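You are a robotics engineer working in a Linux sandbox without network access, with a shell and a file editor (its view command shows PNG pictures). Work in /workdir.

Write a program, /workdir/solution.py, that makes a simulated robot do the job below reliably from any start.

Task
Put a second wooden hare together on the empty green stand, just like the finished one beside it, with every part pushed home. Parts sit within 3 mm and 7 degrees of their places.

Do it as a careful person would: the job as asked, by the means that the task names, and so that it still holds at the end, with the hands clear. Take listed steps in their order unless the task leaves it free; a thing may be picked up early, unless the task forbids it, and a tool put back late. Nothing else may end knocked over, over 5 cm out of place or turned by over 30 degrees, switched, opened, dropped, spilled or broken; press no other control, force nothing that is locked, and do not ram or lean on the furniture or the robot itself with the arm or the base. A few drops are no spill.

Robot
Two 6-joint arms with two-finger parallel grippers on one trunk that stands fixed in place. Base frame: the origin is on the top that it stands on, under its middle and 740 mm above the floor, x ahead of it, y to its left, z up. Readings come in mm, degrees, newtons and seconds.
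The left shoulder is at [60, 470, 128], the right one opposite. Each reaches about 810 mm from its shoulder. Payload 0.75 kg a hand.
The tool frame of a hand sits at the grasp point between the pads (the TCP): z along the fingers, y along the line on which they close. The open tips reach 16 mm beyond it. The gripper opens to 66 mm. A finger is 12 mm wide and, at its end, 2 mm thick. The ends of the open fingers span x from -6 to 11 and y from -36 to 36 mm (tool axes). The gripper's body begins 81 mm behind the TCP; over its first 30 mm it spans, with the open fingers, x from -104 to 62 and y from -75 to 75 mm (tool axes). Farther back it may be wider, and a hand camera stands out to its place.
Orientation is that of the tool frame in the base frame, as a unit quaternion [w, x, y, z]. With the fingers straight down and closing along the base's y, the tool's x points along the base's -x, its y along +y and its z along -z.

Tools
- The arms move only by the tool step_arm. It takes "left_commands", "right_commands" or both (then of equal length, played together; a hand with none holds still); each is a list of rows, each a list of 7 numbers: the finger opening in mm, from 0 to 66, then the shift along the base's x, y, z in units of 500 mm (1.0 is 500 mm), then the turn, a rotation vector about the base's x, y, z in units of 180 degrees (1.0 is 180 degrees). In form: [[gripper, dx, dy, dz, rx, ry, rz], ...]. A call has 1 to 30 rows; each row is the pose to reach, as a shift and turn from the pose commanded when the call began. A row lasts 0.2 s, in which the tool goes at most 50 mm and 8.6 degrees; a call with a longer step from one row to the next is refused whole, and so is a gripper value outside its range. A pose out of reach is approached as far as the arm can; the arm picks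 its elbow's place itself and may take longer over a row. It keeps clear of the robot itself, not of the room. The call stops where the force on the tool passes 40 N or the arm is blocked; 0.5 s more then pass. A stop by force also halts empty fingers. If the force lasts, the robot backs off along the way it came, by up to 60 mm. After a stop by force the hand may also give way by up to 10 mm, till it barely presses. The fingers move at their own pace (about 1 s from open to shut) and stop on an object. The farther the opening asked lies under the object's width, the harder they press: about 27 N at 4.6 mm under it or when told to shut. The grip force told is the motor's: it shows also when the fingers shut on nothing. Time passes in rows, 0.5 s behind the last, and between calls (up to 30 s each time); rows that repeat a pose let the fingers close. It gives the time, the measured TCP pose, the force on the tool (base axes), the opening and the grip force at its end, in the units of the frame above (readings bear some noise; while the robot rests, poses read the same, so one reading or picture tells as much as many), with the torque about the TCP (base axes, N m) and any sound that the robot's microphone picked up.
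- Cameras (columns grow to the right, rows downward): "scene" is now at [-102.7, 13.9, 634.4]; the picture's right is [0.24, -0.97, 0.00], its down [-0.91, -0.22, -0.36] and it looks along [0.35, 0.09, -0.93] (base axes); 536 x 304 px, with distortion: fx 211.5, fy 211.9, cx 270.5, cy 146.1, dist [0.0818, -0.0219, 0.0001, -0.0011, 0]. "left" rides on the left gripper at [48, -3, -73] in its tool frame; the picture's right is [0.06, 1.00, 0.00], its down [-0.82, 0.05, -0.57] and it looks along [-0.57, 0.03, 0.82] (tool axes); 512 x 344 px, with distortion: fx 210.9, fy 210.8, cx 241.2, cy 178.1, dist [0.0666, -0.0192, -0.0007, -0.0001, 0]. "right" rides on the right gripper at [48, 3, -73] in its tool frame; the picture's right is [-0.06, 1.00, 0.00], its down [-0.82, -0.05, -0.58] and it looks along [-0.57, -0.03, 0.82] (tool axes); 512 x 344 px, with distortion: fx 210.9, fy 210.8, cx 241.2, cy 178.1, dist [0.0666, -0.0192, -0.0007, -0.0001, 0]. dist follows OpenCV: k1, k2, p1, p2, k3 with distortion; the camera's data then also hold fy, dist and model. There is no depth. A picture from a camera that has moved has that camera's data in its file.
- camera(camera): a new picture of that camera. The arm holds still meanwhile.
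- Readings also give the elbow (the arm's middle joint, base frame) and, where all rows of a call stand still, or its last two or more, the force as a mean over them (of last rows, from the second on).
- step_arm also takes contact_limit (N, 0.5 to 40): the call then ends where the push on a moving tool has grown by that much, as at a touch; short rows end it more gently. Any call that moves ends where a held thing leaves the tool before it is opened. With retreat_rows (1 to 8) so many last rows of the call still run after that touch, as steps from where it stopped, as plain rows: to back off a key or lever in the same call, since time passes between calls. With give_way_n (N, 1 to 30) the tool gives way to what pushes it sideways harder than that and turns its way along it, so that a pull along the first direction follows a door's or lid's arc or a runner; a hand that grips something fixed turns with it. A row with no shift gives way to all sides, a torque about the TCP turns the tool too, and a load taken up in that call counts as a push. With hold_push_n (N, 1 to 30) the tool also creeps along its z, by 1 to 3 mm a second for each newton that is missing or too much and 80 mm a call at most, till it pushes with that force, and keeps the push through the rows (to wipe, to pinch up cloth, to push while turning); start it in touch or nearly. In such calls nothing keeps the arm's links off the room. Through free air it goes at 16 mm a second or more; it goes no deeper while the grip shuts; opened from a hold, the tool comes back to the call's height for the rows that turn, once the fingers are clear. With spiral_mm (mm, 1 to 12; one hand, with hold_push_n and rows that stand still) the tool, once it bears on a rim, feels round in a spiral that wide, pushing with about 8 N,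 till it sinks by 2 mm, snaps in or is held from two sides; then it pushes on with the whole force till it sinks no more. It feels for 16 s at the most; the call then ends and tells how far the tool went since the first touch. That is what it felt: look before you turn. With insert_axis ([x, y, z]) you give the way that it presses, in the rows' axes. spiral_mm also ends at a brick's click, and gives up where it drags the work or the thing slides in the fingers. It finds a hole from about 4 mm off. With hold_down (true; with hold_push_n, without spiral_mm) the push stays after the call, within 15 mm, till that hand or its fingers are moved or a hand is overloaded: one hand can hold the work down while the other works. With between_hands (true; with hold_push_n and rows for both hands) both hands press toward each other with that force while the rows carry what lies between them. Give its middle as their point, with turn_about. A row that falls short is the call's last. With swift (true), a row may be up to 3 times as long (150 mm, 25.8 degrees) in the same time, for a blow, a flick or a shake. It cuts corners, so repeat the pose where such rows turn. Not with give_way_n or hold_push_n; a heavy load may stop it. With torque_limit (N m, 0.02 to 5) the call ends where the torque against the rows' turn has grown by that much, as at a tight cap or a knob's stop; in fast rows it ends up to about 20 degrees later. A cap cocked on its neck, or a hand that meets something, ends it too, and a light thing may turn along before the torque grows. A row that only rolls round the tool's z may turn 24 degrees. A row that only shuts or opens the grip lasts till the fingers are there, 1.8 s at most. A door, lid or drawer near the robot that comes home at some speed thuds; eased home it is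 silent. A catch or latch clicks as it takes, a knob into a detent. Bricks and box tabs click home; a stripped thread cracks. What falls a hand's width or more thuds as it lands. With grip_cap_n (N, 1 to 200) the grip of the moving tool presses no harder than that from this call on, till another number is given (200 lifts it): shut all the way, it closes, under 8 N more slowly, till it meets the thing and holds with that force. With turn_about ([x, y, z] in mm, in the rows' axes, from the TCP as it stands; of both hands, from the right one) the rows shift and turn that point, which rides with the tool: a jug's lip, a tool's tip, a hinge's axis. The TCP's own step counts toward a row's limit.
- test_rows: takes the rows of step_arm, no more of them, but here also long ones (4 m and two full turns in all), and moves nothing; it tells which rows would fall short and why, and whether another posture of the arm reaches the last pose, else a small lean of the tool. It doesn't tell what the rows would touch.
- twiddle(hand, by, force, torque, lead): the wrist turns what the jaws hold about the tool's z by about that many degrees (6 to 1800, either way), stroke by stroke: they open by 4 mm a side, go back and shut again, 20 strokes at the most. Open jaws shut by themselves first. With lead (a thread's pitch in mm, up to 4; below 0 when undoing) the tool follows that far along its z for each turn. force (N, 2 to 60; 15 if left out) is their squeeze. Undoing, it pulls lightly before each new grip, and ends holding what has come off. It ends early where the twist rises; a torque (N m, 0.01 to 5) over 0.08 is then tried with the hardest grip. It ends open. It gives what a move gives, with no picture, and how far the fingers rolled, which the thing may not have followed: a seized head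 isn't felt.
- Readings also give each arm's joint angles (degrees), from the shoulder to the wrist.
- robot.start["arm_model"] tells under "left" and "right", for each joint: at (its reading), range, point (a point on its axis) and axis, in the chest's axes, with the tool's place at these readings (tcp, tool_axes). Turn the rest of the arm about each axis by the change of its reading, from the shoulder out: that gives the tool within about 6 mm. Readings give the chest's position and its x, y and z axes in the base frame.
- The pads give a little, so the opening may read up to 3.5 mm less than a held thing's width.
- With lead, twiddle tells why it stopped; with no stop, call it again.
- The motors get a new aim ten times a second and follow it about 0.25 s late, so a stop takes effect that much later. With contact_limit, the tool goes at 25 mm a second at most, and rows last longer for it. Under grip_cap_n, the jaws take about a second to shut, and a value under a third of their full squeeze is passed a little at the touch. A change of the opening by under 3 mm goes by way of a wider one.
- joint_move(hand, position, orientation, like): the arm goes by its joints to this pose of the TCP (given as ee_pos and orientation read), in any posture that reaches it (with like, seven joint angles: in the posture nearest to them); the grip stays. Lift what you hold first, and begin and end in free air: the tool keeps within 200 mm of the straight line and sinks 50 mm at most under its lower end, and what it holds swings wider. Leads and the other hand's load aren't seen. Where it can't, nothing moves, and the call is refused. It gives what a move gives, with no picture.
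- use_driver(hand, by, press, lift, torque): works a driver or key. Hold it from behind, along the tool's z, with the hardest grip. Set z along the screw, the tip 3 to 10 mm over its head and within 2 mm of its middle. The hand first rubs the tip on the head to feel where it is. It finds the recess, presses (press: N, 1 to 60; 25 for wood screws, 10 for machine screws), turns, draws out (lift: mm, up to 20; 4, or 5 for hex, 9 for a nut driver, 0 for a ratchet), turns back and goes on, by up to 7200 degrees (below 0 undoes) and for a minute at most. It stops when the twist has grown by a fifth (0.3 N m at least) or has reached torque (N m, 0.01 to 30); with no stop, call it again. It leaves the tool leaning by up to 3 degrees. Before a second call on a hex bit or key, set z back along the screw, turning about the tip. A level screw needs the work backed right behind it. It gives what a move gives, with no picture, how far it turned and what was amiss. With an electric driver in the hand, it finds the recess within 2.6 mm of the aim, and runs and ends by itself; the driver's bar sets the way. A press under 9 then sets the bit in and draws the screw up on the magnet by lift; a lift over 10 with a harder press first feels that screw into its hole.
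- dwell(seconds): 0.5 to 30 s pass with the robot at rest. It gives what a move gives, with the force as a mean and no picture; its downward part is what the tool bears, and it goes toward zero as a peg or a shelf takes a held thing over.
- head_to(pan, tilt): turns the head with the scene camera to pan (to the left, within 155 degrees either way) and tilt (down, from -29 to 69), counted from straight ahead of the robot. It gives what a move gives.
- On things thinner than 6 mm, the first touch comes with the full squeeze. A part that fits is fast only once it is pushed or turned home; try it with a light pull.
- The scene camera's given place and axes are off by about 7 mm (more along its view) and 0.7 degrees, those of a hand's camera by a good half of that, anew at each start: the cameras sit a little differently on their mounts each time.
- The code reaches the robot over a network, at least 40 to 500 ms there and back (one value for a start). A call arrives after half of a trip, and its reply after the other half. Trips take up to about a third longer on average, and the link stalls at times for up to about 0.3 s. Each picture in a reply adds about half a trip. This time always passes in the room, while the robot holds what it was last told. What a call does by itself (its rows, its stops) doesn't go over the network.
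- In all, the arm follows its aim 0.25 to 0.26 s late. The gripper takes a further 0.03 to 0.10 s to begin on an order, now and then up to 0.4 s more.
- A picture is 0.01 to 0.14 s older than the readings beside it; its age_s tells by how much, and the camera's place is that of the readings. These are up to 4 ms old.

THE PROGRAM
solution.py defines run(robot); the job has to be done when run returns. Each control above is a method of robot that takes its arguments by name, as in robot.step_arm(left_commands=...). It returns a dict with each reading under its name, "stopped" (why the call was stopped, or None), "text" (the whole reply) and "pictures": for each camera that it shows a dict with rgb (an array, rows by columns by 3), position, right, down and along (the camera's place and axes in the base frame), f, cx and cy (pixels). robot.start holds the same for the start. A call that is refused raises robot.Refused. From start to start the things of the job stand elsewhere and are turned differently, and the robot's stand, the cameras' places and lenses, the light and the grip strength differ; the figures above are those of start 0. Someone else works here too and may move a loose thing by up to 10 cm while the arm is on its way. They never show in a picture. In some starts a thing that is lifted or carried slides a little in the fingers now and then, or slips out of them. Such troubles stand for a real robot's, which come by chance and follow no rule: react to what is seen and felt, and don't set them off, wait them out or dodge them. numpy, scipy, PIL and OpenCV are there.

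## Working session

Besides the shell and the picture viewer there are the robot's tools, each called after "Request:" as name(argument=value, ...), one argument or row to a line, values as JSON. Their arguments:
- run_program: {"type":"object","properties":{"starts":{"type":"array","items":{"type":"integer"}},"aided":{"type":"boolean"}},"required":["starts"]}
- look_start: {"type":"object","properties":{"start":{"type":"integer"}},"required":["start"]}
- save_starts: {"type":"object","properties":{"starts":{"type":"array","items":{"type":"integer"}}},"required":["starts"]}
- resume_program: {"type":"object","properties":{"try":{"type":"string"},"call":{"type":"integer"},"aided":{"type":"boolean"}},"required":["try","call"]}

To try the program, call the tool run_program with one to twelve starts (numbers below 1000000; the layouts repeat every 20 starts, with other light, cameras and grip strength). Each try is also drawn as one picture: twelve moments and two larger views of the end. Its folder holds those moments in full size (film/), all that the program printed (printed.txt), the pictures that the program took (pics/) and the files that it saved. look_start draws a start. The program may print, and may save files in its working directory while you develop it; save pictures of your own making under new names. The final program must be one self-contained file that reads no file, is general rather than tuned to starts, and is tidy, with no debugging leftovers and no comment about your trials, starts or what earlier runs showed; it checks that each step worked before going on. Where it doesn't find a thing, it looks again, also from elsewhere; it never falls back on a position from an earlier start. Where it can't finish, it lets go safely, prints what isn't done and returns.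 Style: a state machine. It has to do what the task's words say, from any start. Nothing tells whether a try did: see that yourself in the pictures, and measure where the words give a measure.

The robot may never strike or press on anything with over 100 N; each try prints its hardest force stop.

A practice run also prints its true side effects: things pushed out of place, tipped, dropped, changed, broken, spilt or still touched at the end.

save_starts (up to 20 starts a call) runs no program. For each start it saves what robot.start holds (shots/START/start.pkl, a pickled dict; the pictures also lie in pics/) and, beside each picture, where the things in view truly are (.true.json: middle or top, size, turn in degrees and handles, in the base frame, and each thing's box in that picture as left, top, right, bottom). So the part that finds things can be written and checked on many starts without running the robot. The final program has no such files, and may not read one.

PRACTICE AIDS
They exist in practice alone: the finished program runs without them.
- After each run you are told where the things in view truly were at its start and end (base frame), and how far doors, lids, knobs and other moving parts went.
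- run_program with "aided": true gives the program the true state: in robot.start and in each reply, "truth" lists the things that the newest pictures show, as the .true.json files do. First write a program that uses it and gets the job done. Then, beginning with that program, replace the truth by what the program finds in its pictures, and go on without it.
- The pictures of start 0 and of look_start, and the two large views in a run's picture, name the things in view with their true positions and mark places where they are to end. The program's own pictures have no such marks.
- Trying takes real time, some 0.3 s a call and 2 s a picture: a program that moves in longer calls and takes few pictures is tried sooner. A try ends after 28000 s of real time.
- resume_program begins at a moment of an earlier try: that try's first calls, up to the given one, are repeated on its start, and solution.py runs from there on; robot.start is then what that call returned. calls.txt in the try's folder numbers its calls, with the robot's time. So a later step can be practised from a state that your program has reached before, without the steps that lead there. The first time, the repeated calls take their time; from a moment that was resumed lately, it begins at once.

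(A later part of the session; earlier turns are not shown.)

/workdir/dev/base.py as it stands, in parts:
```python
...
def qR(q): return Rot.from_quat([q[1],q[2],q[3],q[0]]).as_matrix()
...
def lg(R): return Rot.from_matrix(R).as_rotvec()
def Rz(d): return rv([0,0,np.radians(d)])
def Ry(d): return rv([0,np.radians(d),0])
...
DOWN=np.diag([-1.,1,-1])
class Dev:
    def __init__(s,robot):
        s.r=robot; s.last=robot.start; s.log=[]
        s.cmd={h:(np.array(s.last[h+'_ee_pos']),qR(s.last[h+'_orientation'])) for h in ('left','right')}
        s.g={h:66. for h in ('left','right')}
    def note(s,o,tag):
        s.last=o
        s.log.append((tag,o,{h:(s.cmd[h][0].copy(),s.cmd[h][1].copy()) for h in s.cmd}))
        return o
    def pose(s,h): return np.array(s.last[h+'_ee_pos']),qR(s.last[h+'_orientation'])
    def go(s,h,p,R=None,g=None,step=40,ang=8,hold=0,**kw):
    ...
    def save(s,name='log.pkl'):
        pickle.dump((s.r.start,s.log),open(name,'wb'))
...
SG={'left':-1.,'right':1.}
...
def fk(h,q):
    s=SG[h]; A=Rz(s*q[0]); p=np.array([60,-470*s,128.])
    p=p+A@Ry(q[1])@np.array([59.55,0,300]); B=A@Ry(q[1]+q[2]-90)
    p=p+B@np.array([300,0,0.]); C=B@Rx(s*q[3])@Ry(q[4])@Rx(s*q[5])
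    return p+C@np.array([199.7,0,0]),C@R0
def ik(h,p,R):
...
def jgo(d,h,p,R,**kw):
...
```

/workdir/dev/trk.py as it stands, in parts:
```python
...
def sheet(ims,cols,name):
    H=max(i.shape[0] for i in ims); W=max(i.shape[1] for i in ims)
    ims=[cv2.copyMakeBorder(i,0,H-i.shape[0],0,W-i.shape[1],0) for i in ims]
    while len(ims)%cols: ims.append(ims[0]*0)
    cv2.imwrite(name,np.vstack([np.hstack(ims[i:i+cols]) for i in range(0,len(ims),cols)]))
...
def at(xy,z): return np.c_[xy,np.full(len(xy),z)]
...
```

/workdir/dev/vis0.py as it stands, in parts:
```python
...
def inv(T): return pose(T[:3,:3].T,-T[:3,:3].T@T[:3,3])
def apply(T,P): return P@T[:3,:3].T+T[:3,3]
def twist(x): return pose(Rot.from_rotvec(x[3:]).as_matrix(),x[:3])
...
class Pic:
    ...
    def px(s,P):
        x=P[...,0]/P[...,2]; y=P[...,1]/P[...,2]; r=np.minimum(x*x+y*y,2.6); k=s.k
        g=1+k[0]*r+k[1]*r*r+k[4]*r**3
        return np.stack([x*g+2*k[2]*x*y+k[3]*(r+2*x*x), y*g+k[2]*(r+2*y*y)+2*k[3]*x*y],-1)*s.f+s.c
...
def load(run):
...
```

View /workdir/v/a.png

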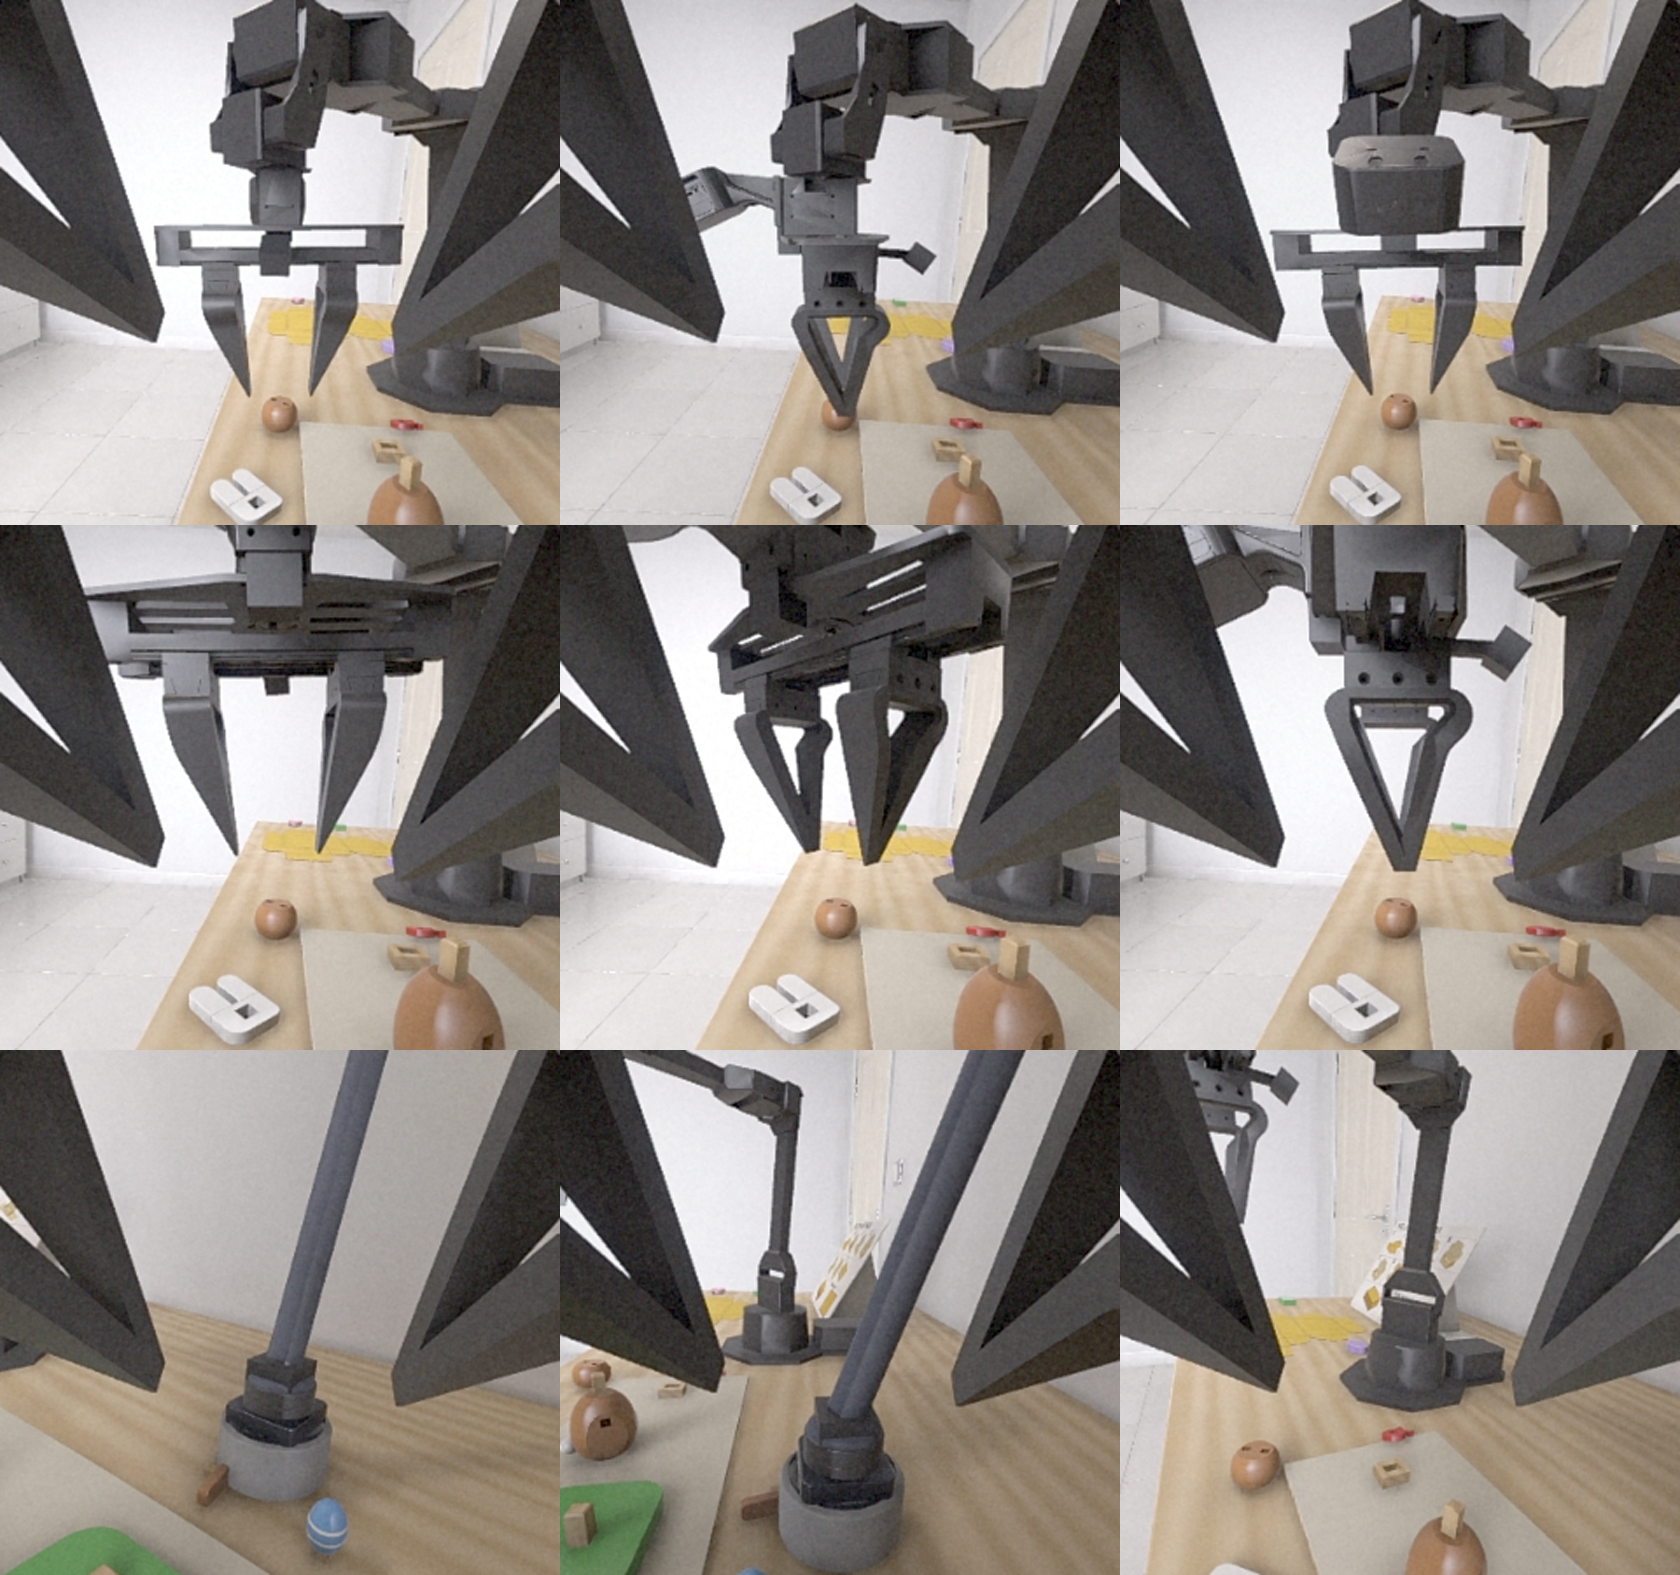

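```bash
cd /workdir/dev; cat > an4.py <<'EOF'
from trk import *
from base import *
st,P=load('007')
cal={'left':np.array([0.4,0.9,-1.,-1.9,0.9,1.1,-1.1,-2.3,-7.8,-0.1,-0.2,0.3]),'right':np.array([-1.2,-0.7,0.3,2.4,1.6,-1.8,0.4,0.7,-3.4,-0.1,1.1,-1.5])}
def tool(p,h):
    Tr=pose(qR(p.read[h+'_orientation']),p.read[h+'_ee_pos']); q=ik(h,Tr[:3,3],Tr[:3,:3]); a,R=fk(h,q+cal[h][:6]); return pose(R,a),Tr
def cam(p):
    T,Tr=tool(p,'left'); x=cal['left']; return T@inv(Tr)@p.T@twist(np.r_[x[6:9],np.radians(x[9:])])
def view(p,T,ax,val,u0,u1,v0,v1,s,grid=10):
    U,V=np.meshgrid(np.arange(u0,u1,1/s),np.arange(v0,v1,1/s)); Q=np.stack([U*0+val,U,V] if ax==0 else [U,U*0+val,V],-1)
    im=p.at(p.rgb,p.px(apply(T,Q)))[:,:,::-1]; im=(255*(im/255.)**.6).astype(np.uint8)
    for u in range(u0,u1,grid):
        cv2.line(im,(int((u-u0)*s),0),(int((u-u0)*s),9999),(0,0,255) if u==0 else (200,200,0),1); cv2.putText(im,str(u),(int((u-u0)*s)+2,12),0,.35,(0,0,255))
    for v in range(v0,v1,grid):
        cv2.line(im,(0,int((v-v0)*s)),(9999,int((v-v0)*s)),(0,0,255) if v==0 else (200,200,0),1); cv2.putText(im,str(v),(2,int((v-v0)*s)-2),0,.35,(0,0,255))
    return im
ims=[]
for i,ax,val,box,s,g in [(11,1,22,(-50,60,-100,30),5.5,10),(9,0,0,(-60,60,-100,30),5.5,10),(2,1,0,(-120,80,-240,20),2.75,20)]:
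    p=P[i]; T=inv(cam(p))@tool(p,'right')[0]; print(p.tag,inv(T)[:3,3]); v=val*np.sign(inv(T)[ax,3])
    ims.append(view(p,T,ax,v,*box,s,g))
p=P[4]; T=inv(cam(p))@tool(p,'right')[0]; ims.append(view(p,T,0,-40,-100,100,-240,20,2.75,20))
p=P[14]; ims.append(view(p,inv(cam(p))@pose(np.diag([1,1,-1.])),1,0,-140,100,-340,20,2.,20))
p=P[15]; ims.append(view(p,inv(cam(p))@pose(np.diag([1,1,-1.])),1,-470,-140,200,-340,20,1.6,20))
sheet(ims,3,'/workdir/v/a.png')
EOF
python3 an4.py
```

```text
('near', 0) [ -2.18398321 185.51315483 -28.5851526 ]
('near', 90) [-184.64503402   -4.02874537  -23.45888562]
('far', 0) [  -0.29780222  242.47385231 -100.90289514]
```

View /workdir/v/a.png

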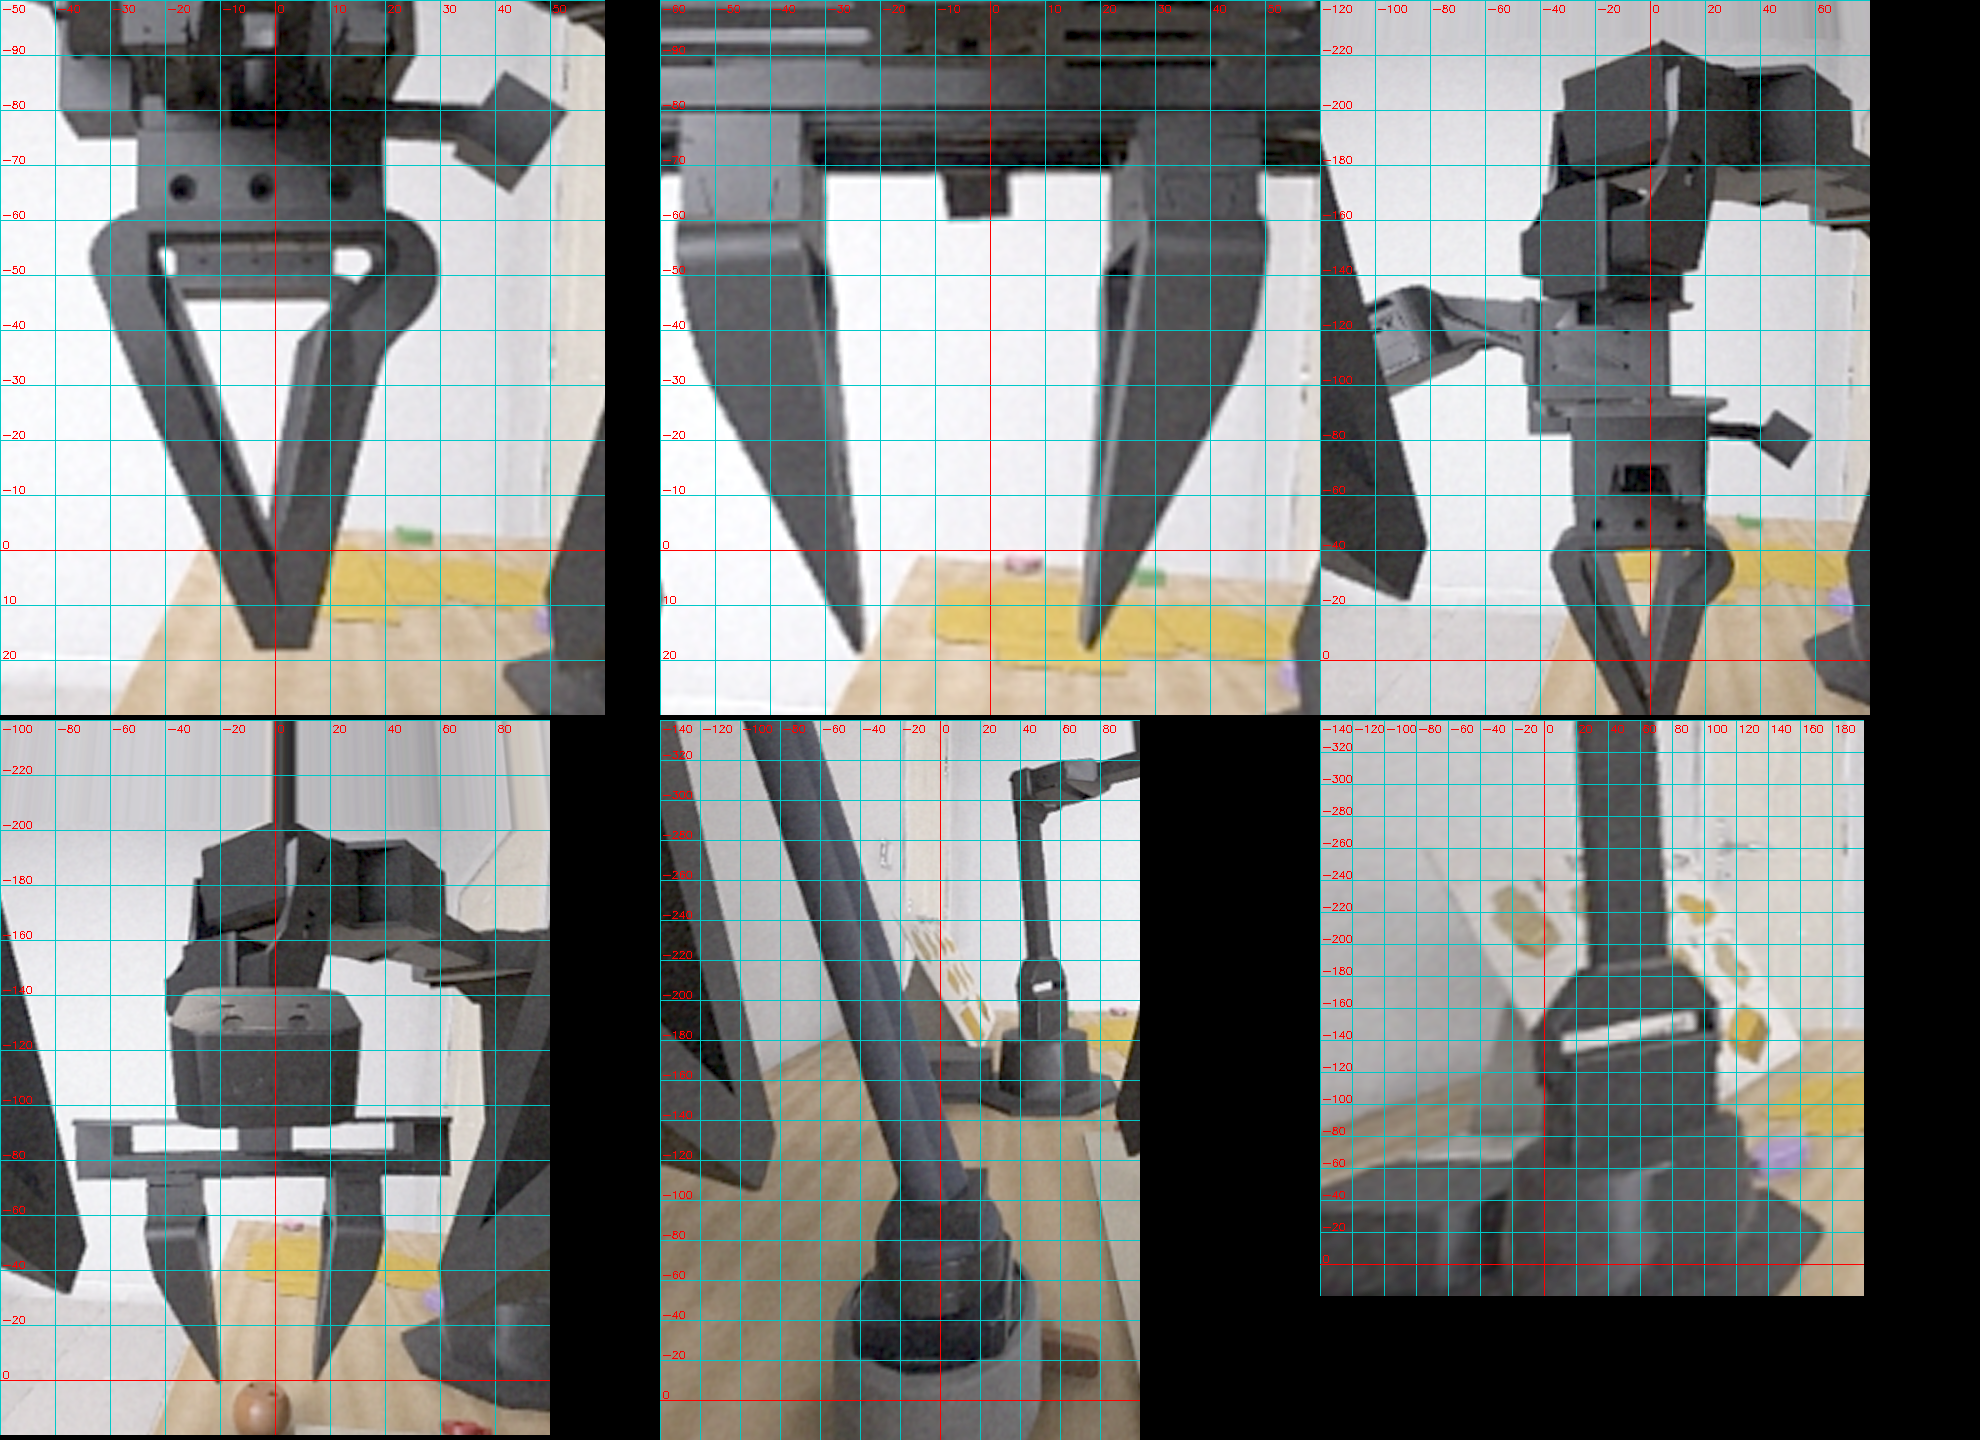

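```bash
cd /workdir
cat > dev/e5.py <<'EOF'
def run(robot):
    d=Dev(robot)
    try: main(d)
    finally: d.save()
def main(d):
    S=np.array([t for t in d.last['truth'] if t['name']=='hare stand'][0]['centre'])
    d.go('left',[330,330,280]); d.go('right',[330,-330,280])
    for k,(PL,PR) in enumerate([(([300,S[1]+30,130],Rz(-90)@DOWN),([250,-280,120],Rz(0)@Ry(-30)@DOWN)),(([330,300,250],Rz(-20)@Ry(-30)@DOWN),([230,-30,130],Rz(150)@Ry(-15)@DOWN))]):
        if k: jgo(d,'left',*PL); jgo(d,'right',*PR)
        else: jgo(d,'right',*PR); jgo(d,'left',*PL)
        q0={h:ik(h,*d.cmd[h]) for h in SG}
        for a in [1,2,2.5,2.75,3,2.7,2.4,2.1,1.8,1.5,1.2,.9,.6,.3,0,-.5,-1,-.7,-.4,-.1,.2,.5,.8,1.1,1.4,2,-1,2,-1]:
            rows={}
            for h in SG:
                p,R=fk(h,q0[h]+a*np.array([.6,-1,1,1,1,1])); p0,Ra=d.cmd[h]
                r=[66.]+[float(x) for x in np.r_[(p-p0)/500,lg(R@Ra.T)/np.pi]]
                rows[h+'_commands']=[[66.]+[x/2 for x in r[1:]],r]; d.cmd[h]=(p,R)
            d.note(d.r.step_arm(**rows),('tri',k,a))
    h='right'
    jgo(d,'left',[330,330,280],DOWN)
    jgo(d,h,[S[0]+25,S[1]-35,70],Rz(90)@DOWN); d.go(h,*d.cmd[h],g=0,hold=4)
    def show(o): print('|'.join(l for l in o['text'].split('\n') if not l.startswith(('left','chest','head','right_elbow','right joints','right_joint')))); print('   keys',[k for k in o if not k.startswith(('left','right','chest','head'))])
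    z=[0.]*7
    show(d.r.step_arm(right_commands=[[0,0,0,-(i+1)*5/500,0,0,0] for i in range(12)],contact_limit=5))
    show(d.r.step_arm(right_commands=[z]*2))
    show(d.r.step_arm(right_commands=[z]*10,hold_push_n=15))
    show(d.r.step_arm(right_commands=[z]*2))
    show(d.r.step_arm(right_commands=[z]*5,hold_push_n=15,spiral_mm=3))
    show(d.r.step_arm(right_commands=[z]*2))
    for i in range(4): show(d.r.step_arm(right_commands=[[0,0,0,-4/500,0,0,0]]))
    show(d.r.step_arm(right_commands=[[0,0,0,30/500,0,0,0]]))
    show(d.r.step_arm(right_commands=[[0,0,0,30/500,0,0,0]]))
EOF
cat dev/base.py dev/e5.py > solution.py
```

```text
(no output)
```

Request:
run_program(
  starts=[0,2,12],
  aided=true,
)

```text
start 0: the program ran to its end; ended at 115 s after 80 calls; force stops 0; side effects: none; picture: runs/008_start0/film.png
truly, at the start (base frame, mm): hare feet middle [100.0, 60.0, 11.0], turned 13.0 degrees; hare body middle [369.0, -247.0, 27.0], turned 89.0 degrees; hare arm middle [113.0, -40.0, 26.0], turned 74.0 degrees; hare arm middle [213.0, 148.0, 26.0], turned 124.0 degrees; bow collar middle [116.0, -276.0, 10.0], turned -102.0 degrees; hare head middle [304.0, 40.0, 20.0], turned -70.0 degrees; hare ear middle [150.0, 128.0, 39.0], turned 90.0 degrees; hare ear middle [150.0, 180.0, 39.0], turned 90.0 degrees; peg egg middle [336.0, -156.0, 22.0], turned -92.0 degrees; hare stand middle [190.0, 20.0, 27.0], turned 90.0 degrees; project board middle [195.0, 20.0, 10.0], turned 90.0 degrees; finished wooden hare middle [190.0, 282.0, 98.0], turned 90.0 degrees
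truly, at the end (base frame, mm): hare feet middle [100.0, 60.0, 11.0], turned 13.0 degrees; hare body middle [369.0, -247.0, 27.0], turned 89.0 degrees; hare arm middle [113.0, -40.0, 26.0], turned 74.0 degrees; hare arm middle [213.0, 148.0, 26.0], turned 124.0 degrees; bow collar middle [116.0, -276.0, 10.0], turned -102.0 degrees; hare head middle [304.0, 40.0, 20.0], turned -70.0 degrees; hare ear middle [150.0, 128.0, 39.0], turned 90.0 degrees; hare ear middle [150.0, 180.0, 39.0], turned 90.0 degrees; peg egg middle [336.0, -156.0, 22.0], turned -92.0 degrees; hare stand middle [191.0, 17.0, 27.0], turned 90.0 degrees; project board middle [195.0, 20.0, 10.0], turned 90.0 degrees; finished wooden hare middle [190.0, 282.0, 98.0], turned 90.0 degrees
ean force: [-0.66, -1.74, 15.96]|right_moment: [-0.23, 0.06, 0.0]|right_gripper_width: 0.0|right_gripper_force: 19.7
   keys ['stopped', 'text', 'time', 'truth', 'pictures']
time: 108.5|right_ee_pos: [217.1, -17.2, 40.7]|right_orientation: [0.007, -0.701, 0.713, 0.008]|right_force: [1.1, 2.2, 9.6]|right_mean force: [-0.02, 0.83, 9.7]|right_moment: [0.02, -0.02, 0.02]|right_gripper_width: 0.0|right_gripper_force: 19.2|the right tool went since the first touch: [1.5, -3.6, 0.1]
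   keys ['stopped', 'text', 'time', 'the right tool went since the first touch', 'truth', 'pictures']
time: 109.6|right_ee_pos: [217.1, -17.3, 40.7]|right_orientation: [0.007, -0.7, 0.714, 0.008]|right_force: [1.7, 2.2, 6.7]|right_mean force: [1.61, 2.1, 7.36]|right_moment: [0.08, -0.02, 0.02]|right_gripper_width: 0.0|right_gripper_force: 19.8
   keys ['stopped', 'text', 'time', 'truth', 'pictures']
time: 110.5|right_ee_pos: [216.9, -17.2, 40.7]|right_orientation: [0.007, -0.703, 0.711, 0.008]|right_force: [1.2, 0.3, 12.7]|right_moment: [-0.2, -0.01, -0.02]|right_gripper_width: 0.0|right_gripper_force: 20.2
   keys ['stopped', 'text', 'time', 'truth', 'pictures']
time: 111.3|right_ee_pos: [216.9, -17.0, 40.6]|right_orientation: [0.007, -0.703, 0.711, 0.009]|right_force: [0.7, -2.6, 17.4]|right_moment: [-0.32, 0.0, 0.01]|right_gripper_width: 0.0|right_gripper_force: 19.4
   keys ['stopped', 'text', 'time', 'truth', 'pictures']
time: 112.2|right_ee_pos: [216.9, -16.7, 40.6]|right_orientation: [0.01, -0.705, 0.709, 0.011]|right_force: [-1.6, -4.6, 24.9]|right_moment: [-0.43, 0.1, -0.01]|right_gripper_width: 0.0|right_gripper_force: 19.7
   keys ['stopped', 'text', 'time', 'truth', 'pictures']
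time: 113.0|right_ee_pos: [217.2, -16.1, 40.6]|right_orientation: [0.011, -0.705, 0.709, 0.011]|right_force: [-2.5, -7.7, 30.8]|right_moment: [-0.45, 0.14, 0.0]|right_gripper_width: 0.0|right_gripper_force: 20.1
   keys ['stopped', 'text', 'time', 'truth', 'pictures']
time: 113.9|right_ee_pos: [213.4, -22.1, 43.4]|right_orientation: [-0.008, -0.706, 0.708, 0.002]|right_force: [-0.6, -4.0, -0.6]|right_moment: [0.02, -0.06, 0.01]|right_gripper_width: 0.0|right_gripper_force: 20.1
   keys ['stopped', 'text', 'time', 'truth', 'pictures']
time: 114.8|right_ee_pos: [213.5, -22.6, 63.4]|right_orientation: [-0.017, -0.706, 0.708, -0.002]|right_force: [0.1, 0.3, -3.5]|right_moment: [0.05, -0.02, 0.03]|right_gripper_width: 0.0|right_gripper_force: 19.5
   keys ['stopped', 'text', 'time', 'truth', 'pictures']

start 2: the program ran to its end; ended at 124 s after 80 calls; force stops 0; side effects: none; picture: runs/008_start2/film.png
truly, at the start (base frame, mm): hare feet middle [305.0, -138.0, 11.0], turned -40.0 degrees; hare body middle [330.0, -293.0, 48.0], turned -154.0 degrees; hare arm middle [397.0, -69.0, 20.0], turned -87.0 degrees; hare arm middle [168.0, 138.0, 26.0], turned -34.0 degrees; bow collar middle [402.0, -116.0, 4.0], turned -178.0 degrees; hare head middle [208.0, -265.0, 23.0], turned -45.0 degrees; hare ear middle [200.0, 128.0, 39.0], turned 90.0 degrees; hare ear middle [200.0, 180.0, 39.0], turned 90.0 degrees; peg egg middle [104.0, 173.0, 22.0], turned 16.0 degrees; finished wooden hare middle [240.0, 282.0, 98.0], turned 90.0 degrees; hare stand middle [240.0, 20.0, 27.0], turned 90.0 degrees; project board middle [245.0, 20.0, 10.0], turned 90.0 degrees
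truly, at the end (base frame, mm): hare feet middle [305.0, -138.0, 11.0], turned -40.0 degrees; hare body middle [330.0, -292.0, 48.0], turned -154.0 degrees; hare arm middle [397.0, -69.0, 20.0], turned -87.0 degrees; hare arm middle [168.0, 138.0, 26.0], turned -34.0 degrees; bow collar middle [402.0, -116.0, 4.0], turned -178.0 degrees; hare head middle [208.0, -265.0, 23.0], turned -45.0 degrees; hare ear middle [200.0, 128.0, 39.0], turned 90.0 degrees; hare ear middle [200.0, 180.0, 39.0], turned 90.0 degrees; peg egg middle [104.0, 173.0, 22.0], turned 16.0 degrees; hare stand middle [244.0, 28.0, 27.0], turned 87.0 degrees; project board middle [245.0, 20.0, 10.0], turned 90.0 degrees; finished wooden hare middle [240.0, 282.0, 98.0], turned 90.0 degrees
, 15.44]|right_moment: [-0.3, 0.12, 0.0]|right_gripper_width: 0.0|right_gripper_force: 25.1
   keys ['stopped', 'text', 'time', 'truth', 'pictures']
time: 117.0|right_ee_pos: [264.3, -15.7, 34.6]|right_orientation: [-0.005, -0.698, 0.716, 0.006]|right_force: [-1.5, -8.9, 10.9]|right_mean force: [-0.02, -0.32, 9.53]|right_moment: [-0.05, -0.02, 0.01]|right_gripper_width: 0.0|right_gripper_force: 24.8|the right tool went since the first touch: [-0.4, 0.5, 0.0]
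   keys ['stopped', 'text', 'time', 'the right tool went since the first touch', 'truth', 'pictures']
time: 118.2|right_ee_pos: [264.3, -15.4, 34.6]|right_orientation: [-0.005, -0.698, 0.716, 0.006]|right_force: [-2.8, -7.5, 12.8]|right_mean force: [-1.59, -7.94, 11.44]|right_moment: [-0.13, -0.01, -0.01]|right_gripper_width: 0.0|right_gripper_force: 24.8
   keys ['stopped', 'text', 'time', 'truth', 'pictures']
time: 119.2|right_ee_pos: [264.4, -14.7, 34.4]|right_orientation: [-0.003, -0.699, 0.715, 0.007]|right_force: [-2.5, -7.6, 20.8]|right_moment: [-0.39, 0.16, -0.09]|right_gripper_width: 0.0|right_gripper_force: 25.4
   keys ['stopped', 'text', 'time', 'truth', 'pictures']
time: 120.1|right_ee_pos: [264.6, -13.2, 34.7]|right_orientation: [-0.001, -0.701, 0.713, 0.008]|right_force: [-1.6, -6.8, 19.8]|right_moment: [-0.4, 0.14, -0.02]|right_gripper_width: 0.0|right_gripper_force: 24.2
   keys ['stopped', 'text', 'time', 'truth', 'pictures']
time: 121.1|right_ee_pos: [265.0, -12.4, 34.5]|right_orientation: [0.002, -0.702, 0.713, 0.009]|right_force: [-1.5, -7.9, 24.6]|right_moment: [-0.49, 0.12, -0.04]|right_gripper_width: 0.0|right_gripper_force: 25.2
   keys ['stopped', 'text', 'time', 'truth', 'pictures']
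time: 122.0|right_ee_pos: [265.2, -11.7, 34.4]|right_orientation: [0.006, -0.702, 0.713, 0.01]|right_force: [-1.8, -10.1, 28.5]|right_moment: [-0.57, 0.19, 0.04]|right_gripper_width: 0.0|right_gripper_force: 25.4
   keys ['stopped', 'text', 'time', 'truth', 'pictures']
time: 123.0|right_ee_pos: [258.5, -12.9, 37.1]|right_orientation: [-0.01, -0.706, 0.708, 0.004]|right_force: [-1.7, -3.9, -0.7]|right_moment: [0.08, -0.05, -0.02]|right_gripper_width: 0.0|right_gripper_force: 25.4
   keys ['stopped', 'text', 'time', 'truth', 'pictures']
time: 124.0|right_ee_pos: [257.1, -15.2, 53.0]|right_orientation: [-0.022, -0.706, 0.708, 0.0]|right_force: [-0.1, 0.6, -2.3]|right_moment: [0.1, -0.04, 0.01]|right_gripper_width: 0.0|right_gripper_force: 25.2
   keys ['stopped', 'text', 'time', 'truth', 'pictures']

start 12: the program ran to its end; ended at 130 s after 80 calls; force stops 0; side effects: none; picture: runs/008_start12/film.png
truly, at the start (base frame, mm): hare feet middle [347.0, -73.0, 5.0], turned 158.0 degrees; hare body middle [33.0, -202.0, 28.0], turned -82.0 degrees; hare arm middle [189.0, -245.0, 26.0], turned 66.0 degrees; hare arm middle [268.0, 153.0, 26.0], turned -130.0 degrees; bow collar middle [256.0, -154.0, 10.0], turned -133.0 degrees; hare head middle [123.0, -76.0, 23.0], turned 12.0 degrees; hare ear middle [150.0, 178.0, 39.0], turned 90.0 degrees; hare ear middle [150.0, 230.0, 39.0], turned 90.0 degrees; peg egg middle [275.0, 10.0, 28.0], turned 43.0 degrees; hare stand middle [190.0, 70.0, 27.0], turned 90.0 degrees; project board middle [195.0, 70.0, 10.0], turned 90.0 degrees; finished wooden hare middle [190.0, 332.0, 98.0], turned 90.0 degrees
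truly, at the end (base frame, mm): hare feet middle [347.0, -73.0, 5.0], turned 158.0 degrees; hare body middle [33.0, -202.0, 28.0], turned -82.0 degrees; hare arm middle [189.0, -245.0, 26.0], turned 66.0 degrees; hare arm middle [268.0, 153.0, 26.0], turned -130.0 degrees; bow collar middle [256.0, -154.0, 10.0], turned -133.0 degrees; hare head middle [123.0, -76.0, 23.0], turned 12.0 degrees; hare ear middle [150.0, 178.0, 39.0], turned 90.0 degrees; hare ear middle [150.0, 230.0, 39.0], turned 90.0 degrees; peg egg middle [275.0, 10.0, 28.0], turned 43.0 degrees; hare stand middle [193.0, 77.0, 27.0], turned 89.0 degrees; project board middle [195.0, 70.0, 10.0], turned 90.0 degrees; finished wooden hare middle [190.0, 332.0, 98.0], turned 90.0 degrees
-0.22, -1.62, 14.65]|right_moment: [-0.22, 0.04, 0.02]|right_gripper_width: 0.0|right_gripper_force: 21.0
   keys ['stopped', 'text', 'time', 'truth', 'pictures']
time: 122.8|right_ee_pos: [216.3, 35.2, 36.9]|right_orientation: [-0.003, -0.7, 0.714, 0.006]|right_force: [-2.1, -9.6, 10.5]|right_mean force: [0.01, 0.19, 9.71]|right_moment: [-0.02, 0.02, 0.03]|right_gripper_width: 0.0|right_gripper_force: 21.3|the right tool went since the first touch: [0.3, -1.3, -0.1]
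   keys ['stopped', 'text', 'time', 'the right tool went since the first touch', 'truth', 'pictures']
time: 124.0|right_ee_pos: [216.4, 35.6, 36.9]|right_orientation: [-0.004, -0.698, 0.716, 0.005]|right_force: [-1.0, -7.2, 10.3]|right_mean force: [-1.64, -8.58, 9.38]|right_moment: [-0.05, 0.02, 0.01]|right_gripper_width: 0.0|right_gripper_force: 22.0
   keys ['stopped', 'text', 'time', 'truth', 'pictures']
time: 125.1|right_ee_pos: [216.7, 36.3, 36.7]|right_orientation: [-0.002, -0.702, 0.713, 0.005]|right_force: [-0.6, -7.7, 17.8]|right_moment: [-0.4, 0.02, -0.07]|right_gripper_width: 0.0|right_gripper_force: 21.1
   keys ['stopped', 'text', 'time', 'truth', 'pictures']
time: 126.1|right_ee_pos: [216.9, 38.3, 36.8]|right_orientation: [0.001, -0.705, 0.709, 0.009]|right_force: [-0.9, -3.8, 17.1]|right_moment: [-0.36, 0.06, 0.03]|right_gripper_width: 0.0|right_gripper_force: 21.6
   keys ['stopped', 'text', 'time', 'truth', 'pictures']
time: 127.1|right_ee_pos: [216.8, 38.9, 36.9]|right_orientation: [0.005, -0.705, 0.709, 0.01]|right_force: [-1.2, -6.2, 24.7]|right_moment: [-0.42, 0.18, -0.01]|right_gripper_width: 0.0|right_gripper_force: 21.5
   keys ['stopped', 'text', 'time', 'truth', 'pictures']
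time: 128.2|right_ee_pos: [216.9, 39.4, 37.1]|right_orientation: [0.008, -0.705, 0.709, 0.012]|right_force: [-0.9, -6.8, 27.9]|right_moment: [-0.51, 0.17, -0.01]|right_gripper_width: 0.0|right_gripper_force: 21.3
   keys ['stopped', 'text', 'time', 'truth', 'pictures']
time: 129.2|right_ee_pos: [213.6, 34.0, 38.3]|right_orientation: [-0.01, -0.706, 0.708, 0.003]|right_force: [-2.3, -5.9, -0.7]|right_moment: [0.06, -0.03, -0.03]|right_gripper_width: 0.0|right_gripper_force: 21.7
   keys ['stopped', 'text', 'time', 'truth', 'pictures']
time: 130.3|right_ee_pos: [212.3, 31.5, 53.7]|right_orientation: [-0.022, -0.707, 0.707, -0.004]|right_force: [0.6, -0.2, -2.3]|right_moment: [0.09, 0.01, 0.01]|right_gripper_width: 0.0|right_gripper_force: 20.9
   keys ['stopped', 'text', 'time', 'truth', 'pictures']
```

```bash
cd /workdir/dev; cat > plot.py <<'EOF'
import numpy as np,cv2
COL=[(0,0,220),(0,150,0),(220,0,0),(0,160,220),(200,0,200),(150,150,0),(0,0,0),(120,120,255)]
def plot(curves,title='',size=(300,220),xl=None,yl=None,line=True):
    W,H=size; im=np.full((H,W,3),255,np.uint8); X=np.concatenate([c[0] for c in curves]); Y=np.concatenate([c[1] for c in curves])
    x0,x1=xl or (X.min(),X.max()); y0,y1=yl or (Y.min(),Y.max())
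    f=lambda x,y:(int(30+(x-x0)/(x1-x0+1e-9)*(W-40)),int(H-18-(y-y0)/(y1-y0+1e-9)*(H-36)))
    for y in np.linspace(y0,y1,5): cv2.line(im,f(x0,y),f(x1,y),(220,220,220)); cv2.putText(im,f'{y:.2g}',(0,f(x0,y)[1]+3),0,.33,(0,0,0))
    for x in np.linspace(x0,x1,5): cv2.line(im,f(x,y0),f(x,y1),(220,220,220)); cv2.putText(im,f'{x:.3g}',(f(x,y0)[0]-10,H-4),0,.33,(0,0,0))
    for k,(x,y) in enumerate(curves):
        P=[f(a,b) for a,b in zip(x,y)]
        for p in P: cv2.circle(im,p,2 if line else 1,COL[k%8],-1)
        if line: cv2.polylines(im,[np.array(P)],False,COL[k%8],1,cv2.LINE_AA)
    cv2.putText(im,title,(35,12),0,.45,(0,0,0)); return im
EOF
python3 - <<'EOF'
from trk import sheet
from base import *
from plot import plot
ims=[]
for h in SG:
  for k in (0,1):
    C=[[] for _ in range(6)]
    for s in (0,2,12):
        st,log=pickle.load(open(f'/workdir/runs/008_start{s}/log.pkl','rb'))
        L=[(ik(h,*c[h]),np.array(o[h+'_joint angles'])[[0,1,3,4,5,6]]) for t,o,c in log if t[0]=='tri' and t[1]==k]
        a=np.array([l[0] for l in L]); b=np.array([l[1] for l in L])
        for j in range(6): C[j].append((a[:,j]-a[0,j],(a-b)[:,j]-(a-b)[:,j].mean()))
    ims+=[plot(C[j],f'{h} {k} lag q{j+1}',yl=(-1.5,1.5)) for j in range(6)]
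sheet(ims,6,'/workdir/v/a.png')
EOF
```

```text
(no output)
```

View /workdir/v/a.png

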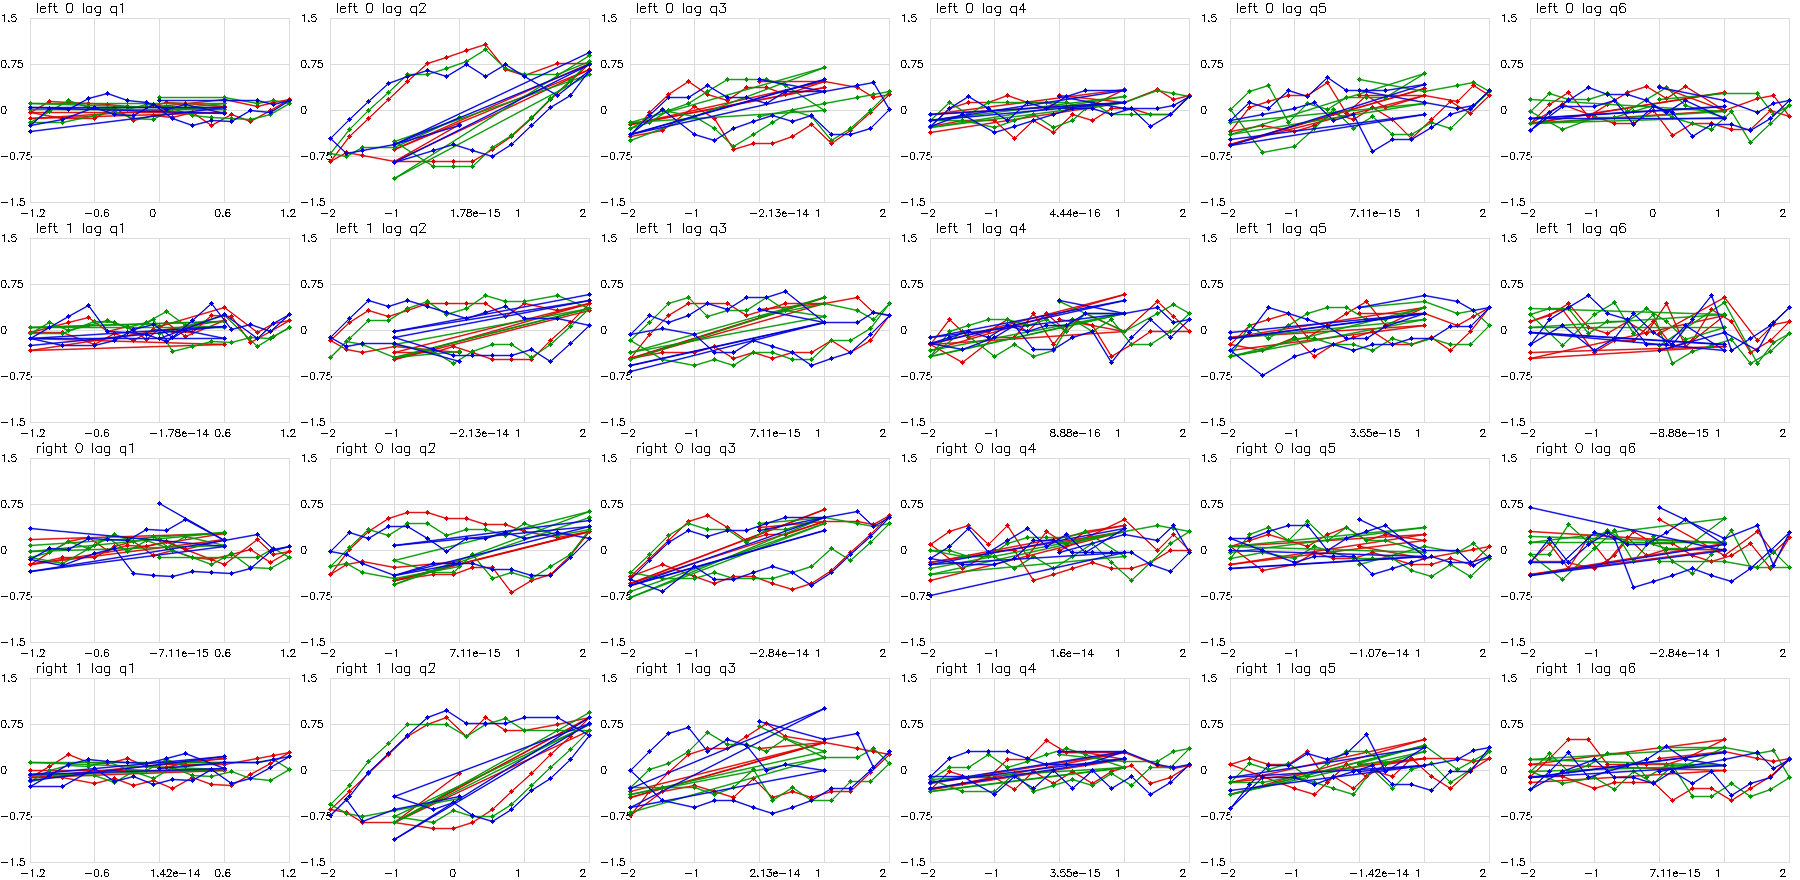

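```bash
cd /workdir
head -6 runs/008_start2/printed.txt | cut -c1-420; tail -12 runs/008_start2/calls.txt | tr '\n' ';'
```

```text
time: 95.0|right_ee_pos: [264.4, -17.2, 34.7]|right_orientation: [0.006, 0.707, -0.707, -0.007]|right_force: [0.5, 0.1, 2.2]|right_moment: [0.08, 0.01, 0.04]|right_gripper_width: 0.0|right_gripper_force: 24.8|stopped in row 10 (right hand): the force on the tool changed by as much as was asked; the commanded pose now lies on the row's line, as far along as the tool got
   keys ['stopped', 'text', 'time', 'stopped in row 10 (right hand)', 'truth', 'pictures']
time: 96.1|right_ee_pos: [263.2, -20.0, 34.9]|right_orientation: [-0.012, -0.707, 0.707, 0.005]|right_force: [-2.3, -2.4, 0.1]|right_mean force: [-1.1, -1.92, 0.0]|right_moment: [0.08, -0.06, -0.01]|right_gripper_width: 0.0|right_gripper_force: 25.1
   keys ['stopped', 'text', 'time', 'truth', 'pictures']
time: 98.9|right_ee_pos: [264.4, -16.3, 34.5]|right_orientation: [-0.002, -0.705, 0.709, 0.01]|right_force: [-1.4, -4.7, 14.8]|right_mean force: [-0.96, -3.25, 13.73]|right_moment: [-0.3, 0.13, 0.01]|right_gripper_width: 0.0|right_gripper_force: 24.7
   keys ['stopped', 'text', 'time', 'truth', 'pictures']
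69 95.0 s step_arm;70 96.1 s step_arm;71 98.9 s step_arm;72 100.0 s step_arm;73 117.0 s step_arm;74 118.2 s step_arm;75 119.2 s step_arm;76 120.1 s step_arm;77 121.1 s step_arm;78 122.0 s step_arm;79 123.0 s step_arm;80 124.0 s step_arm;
```

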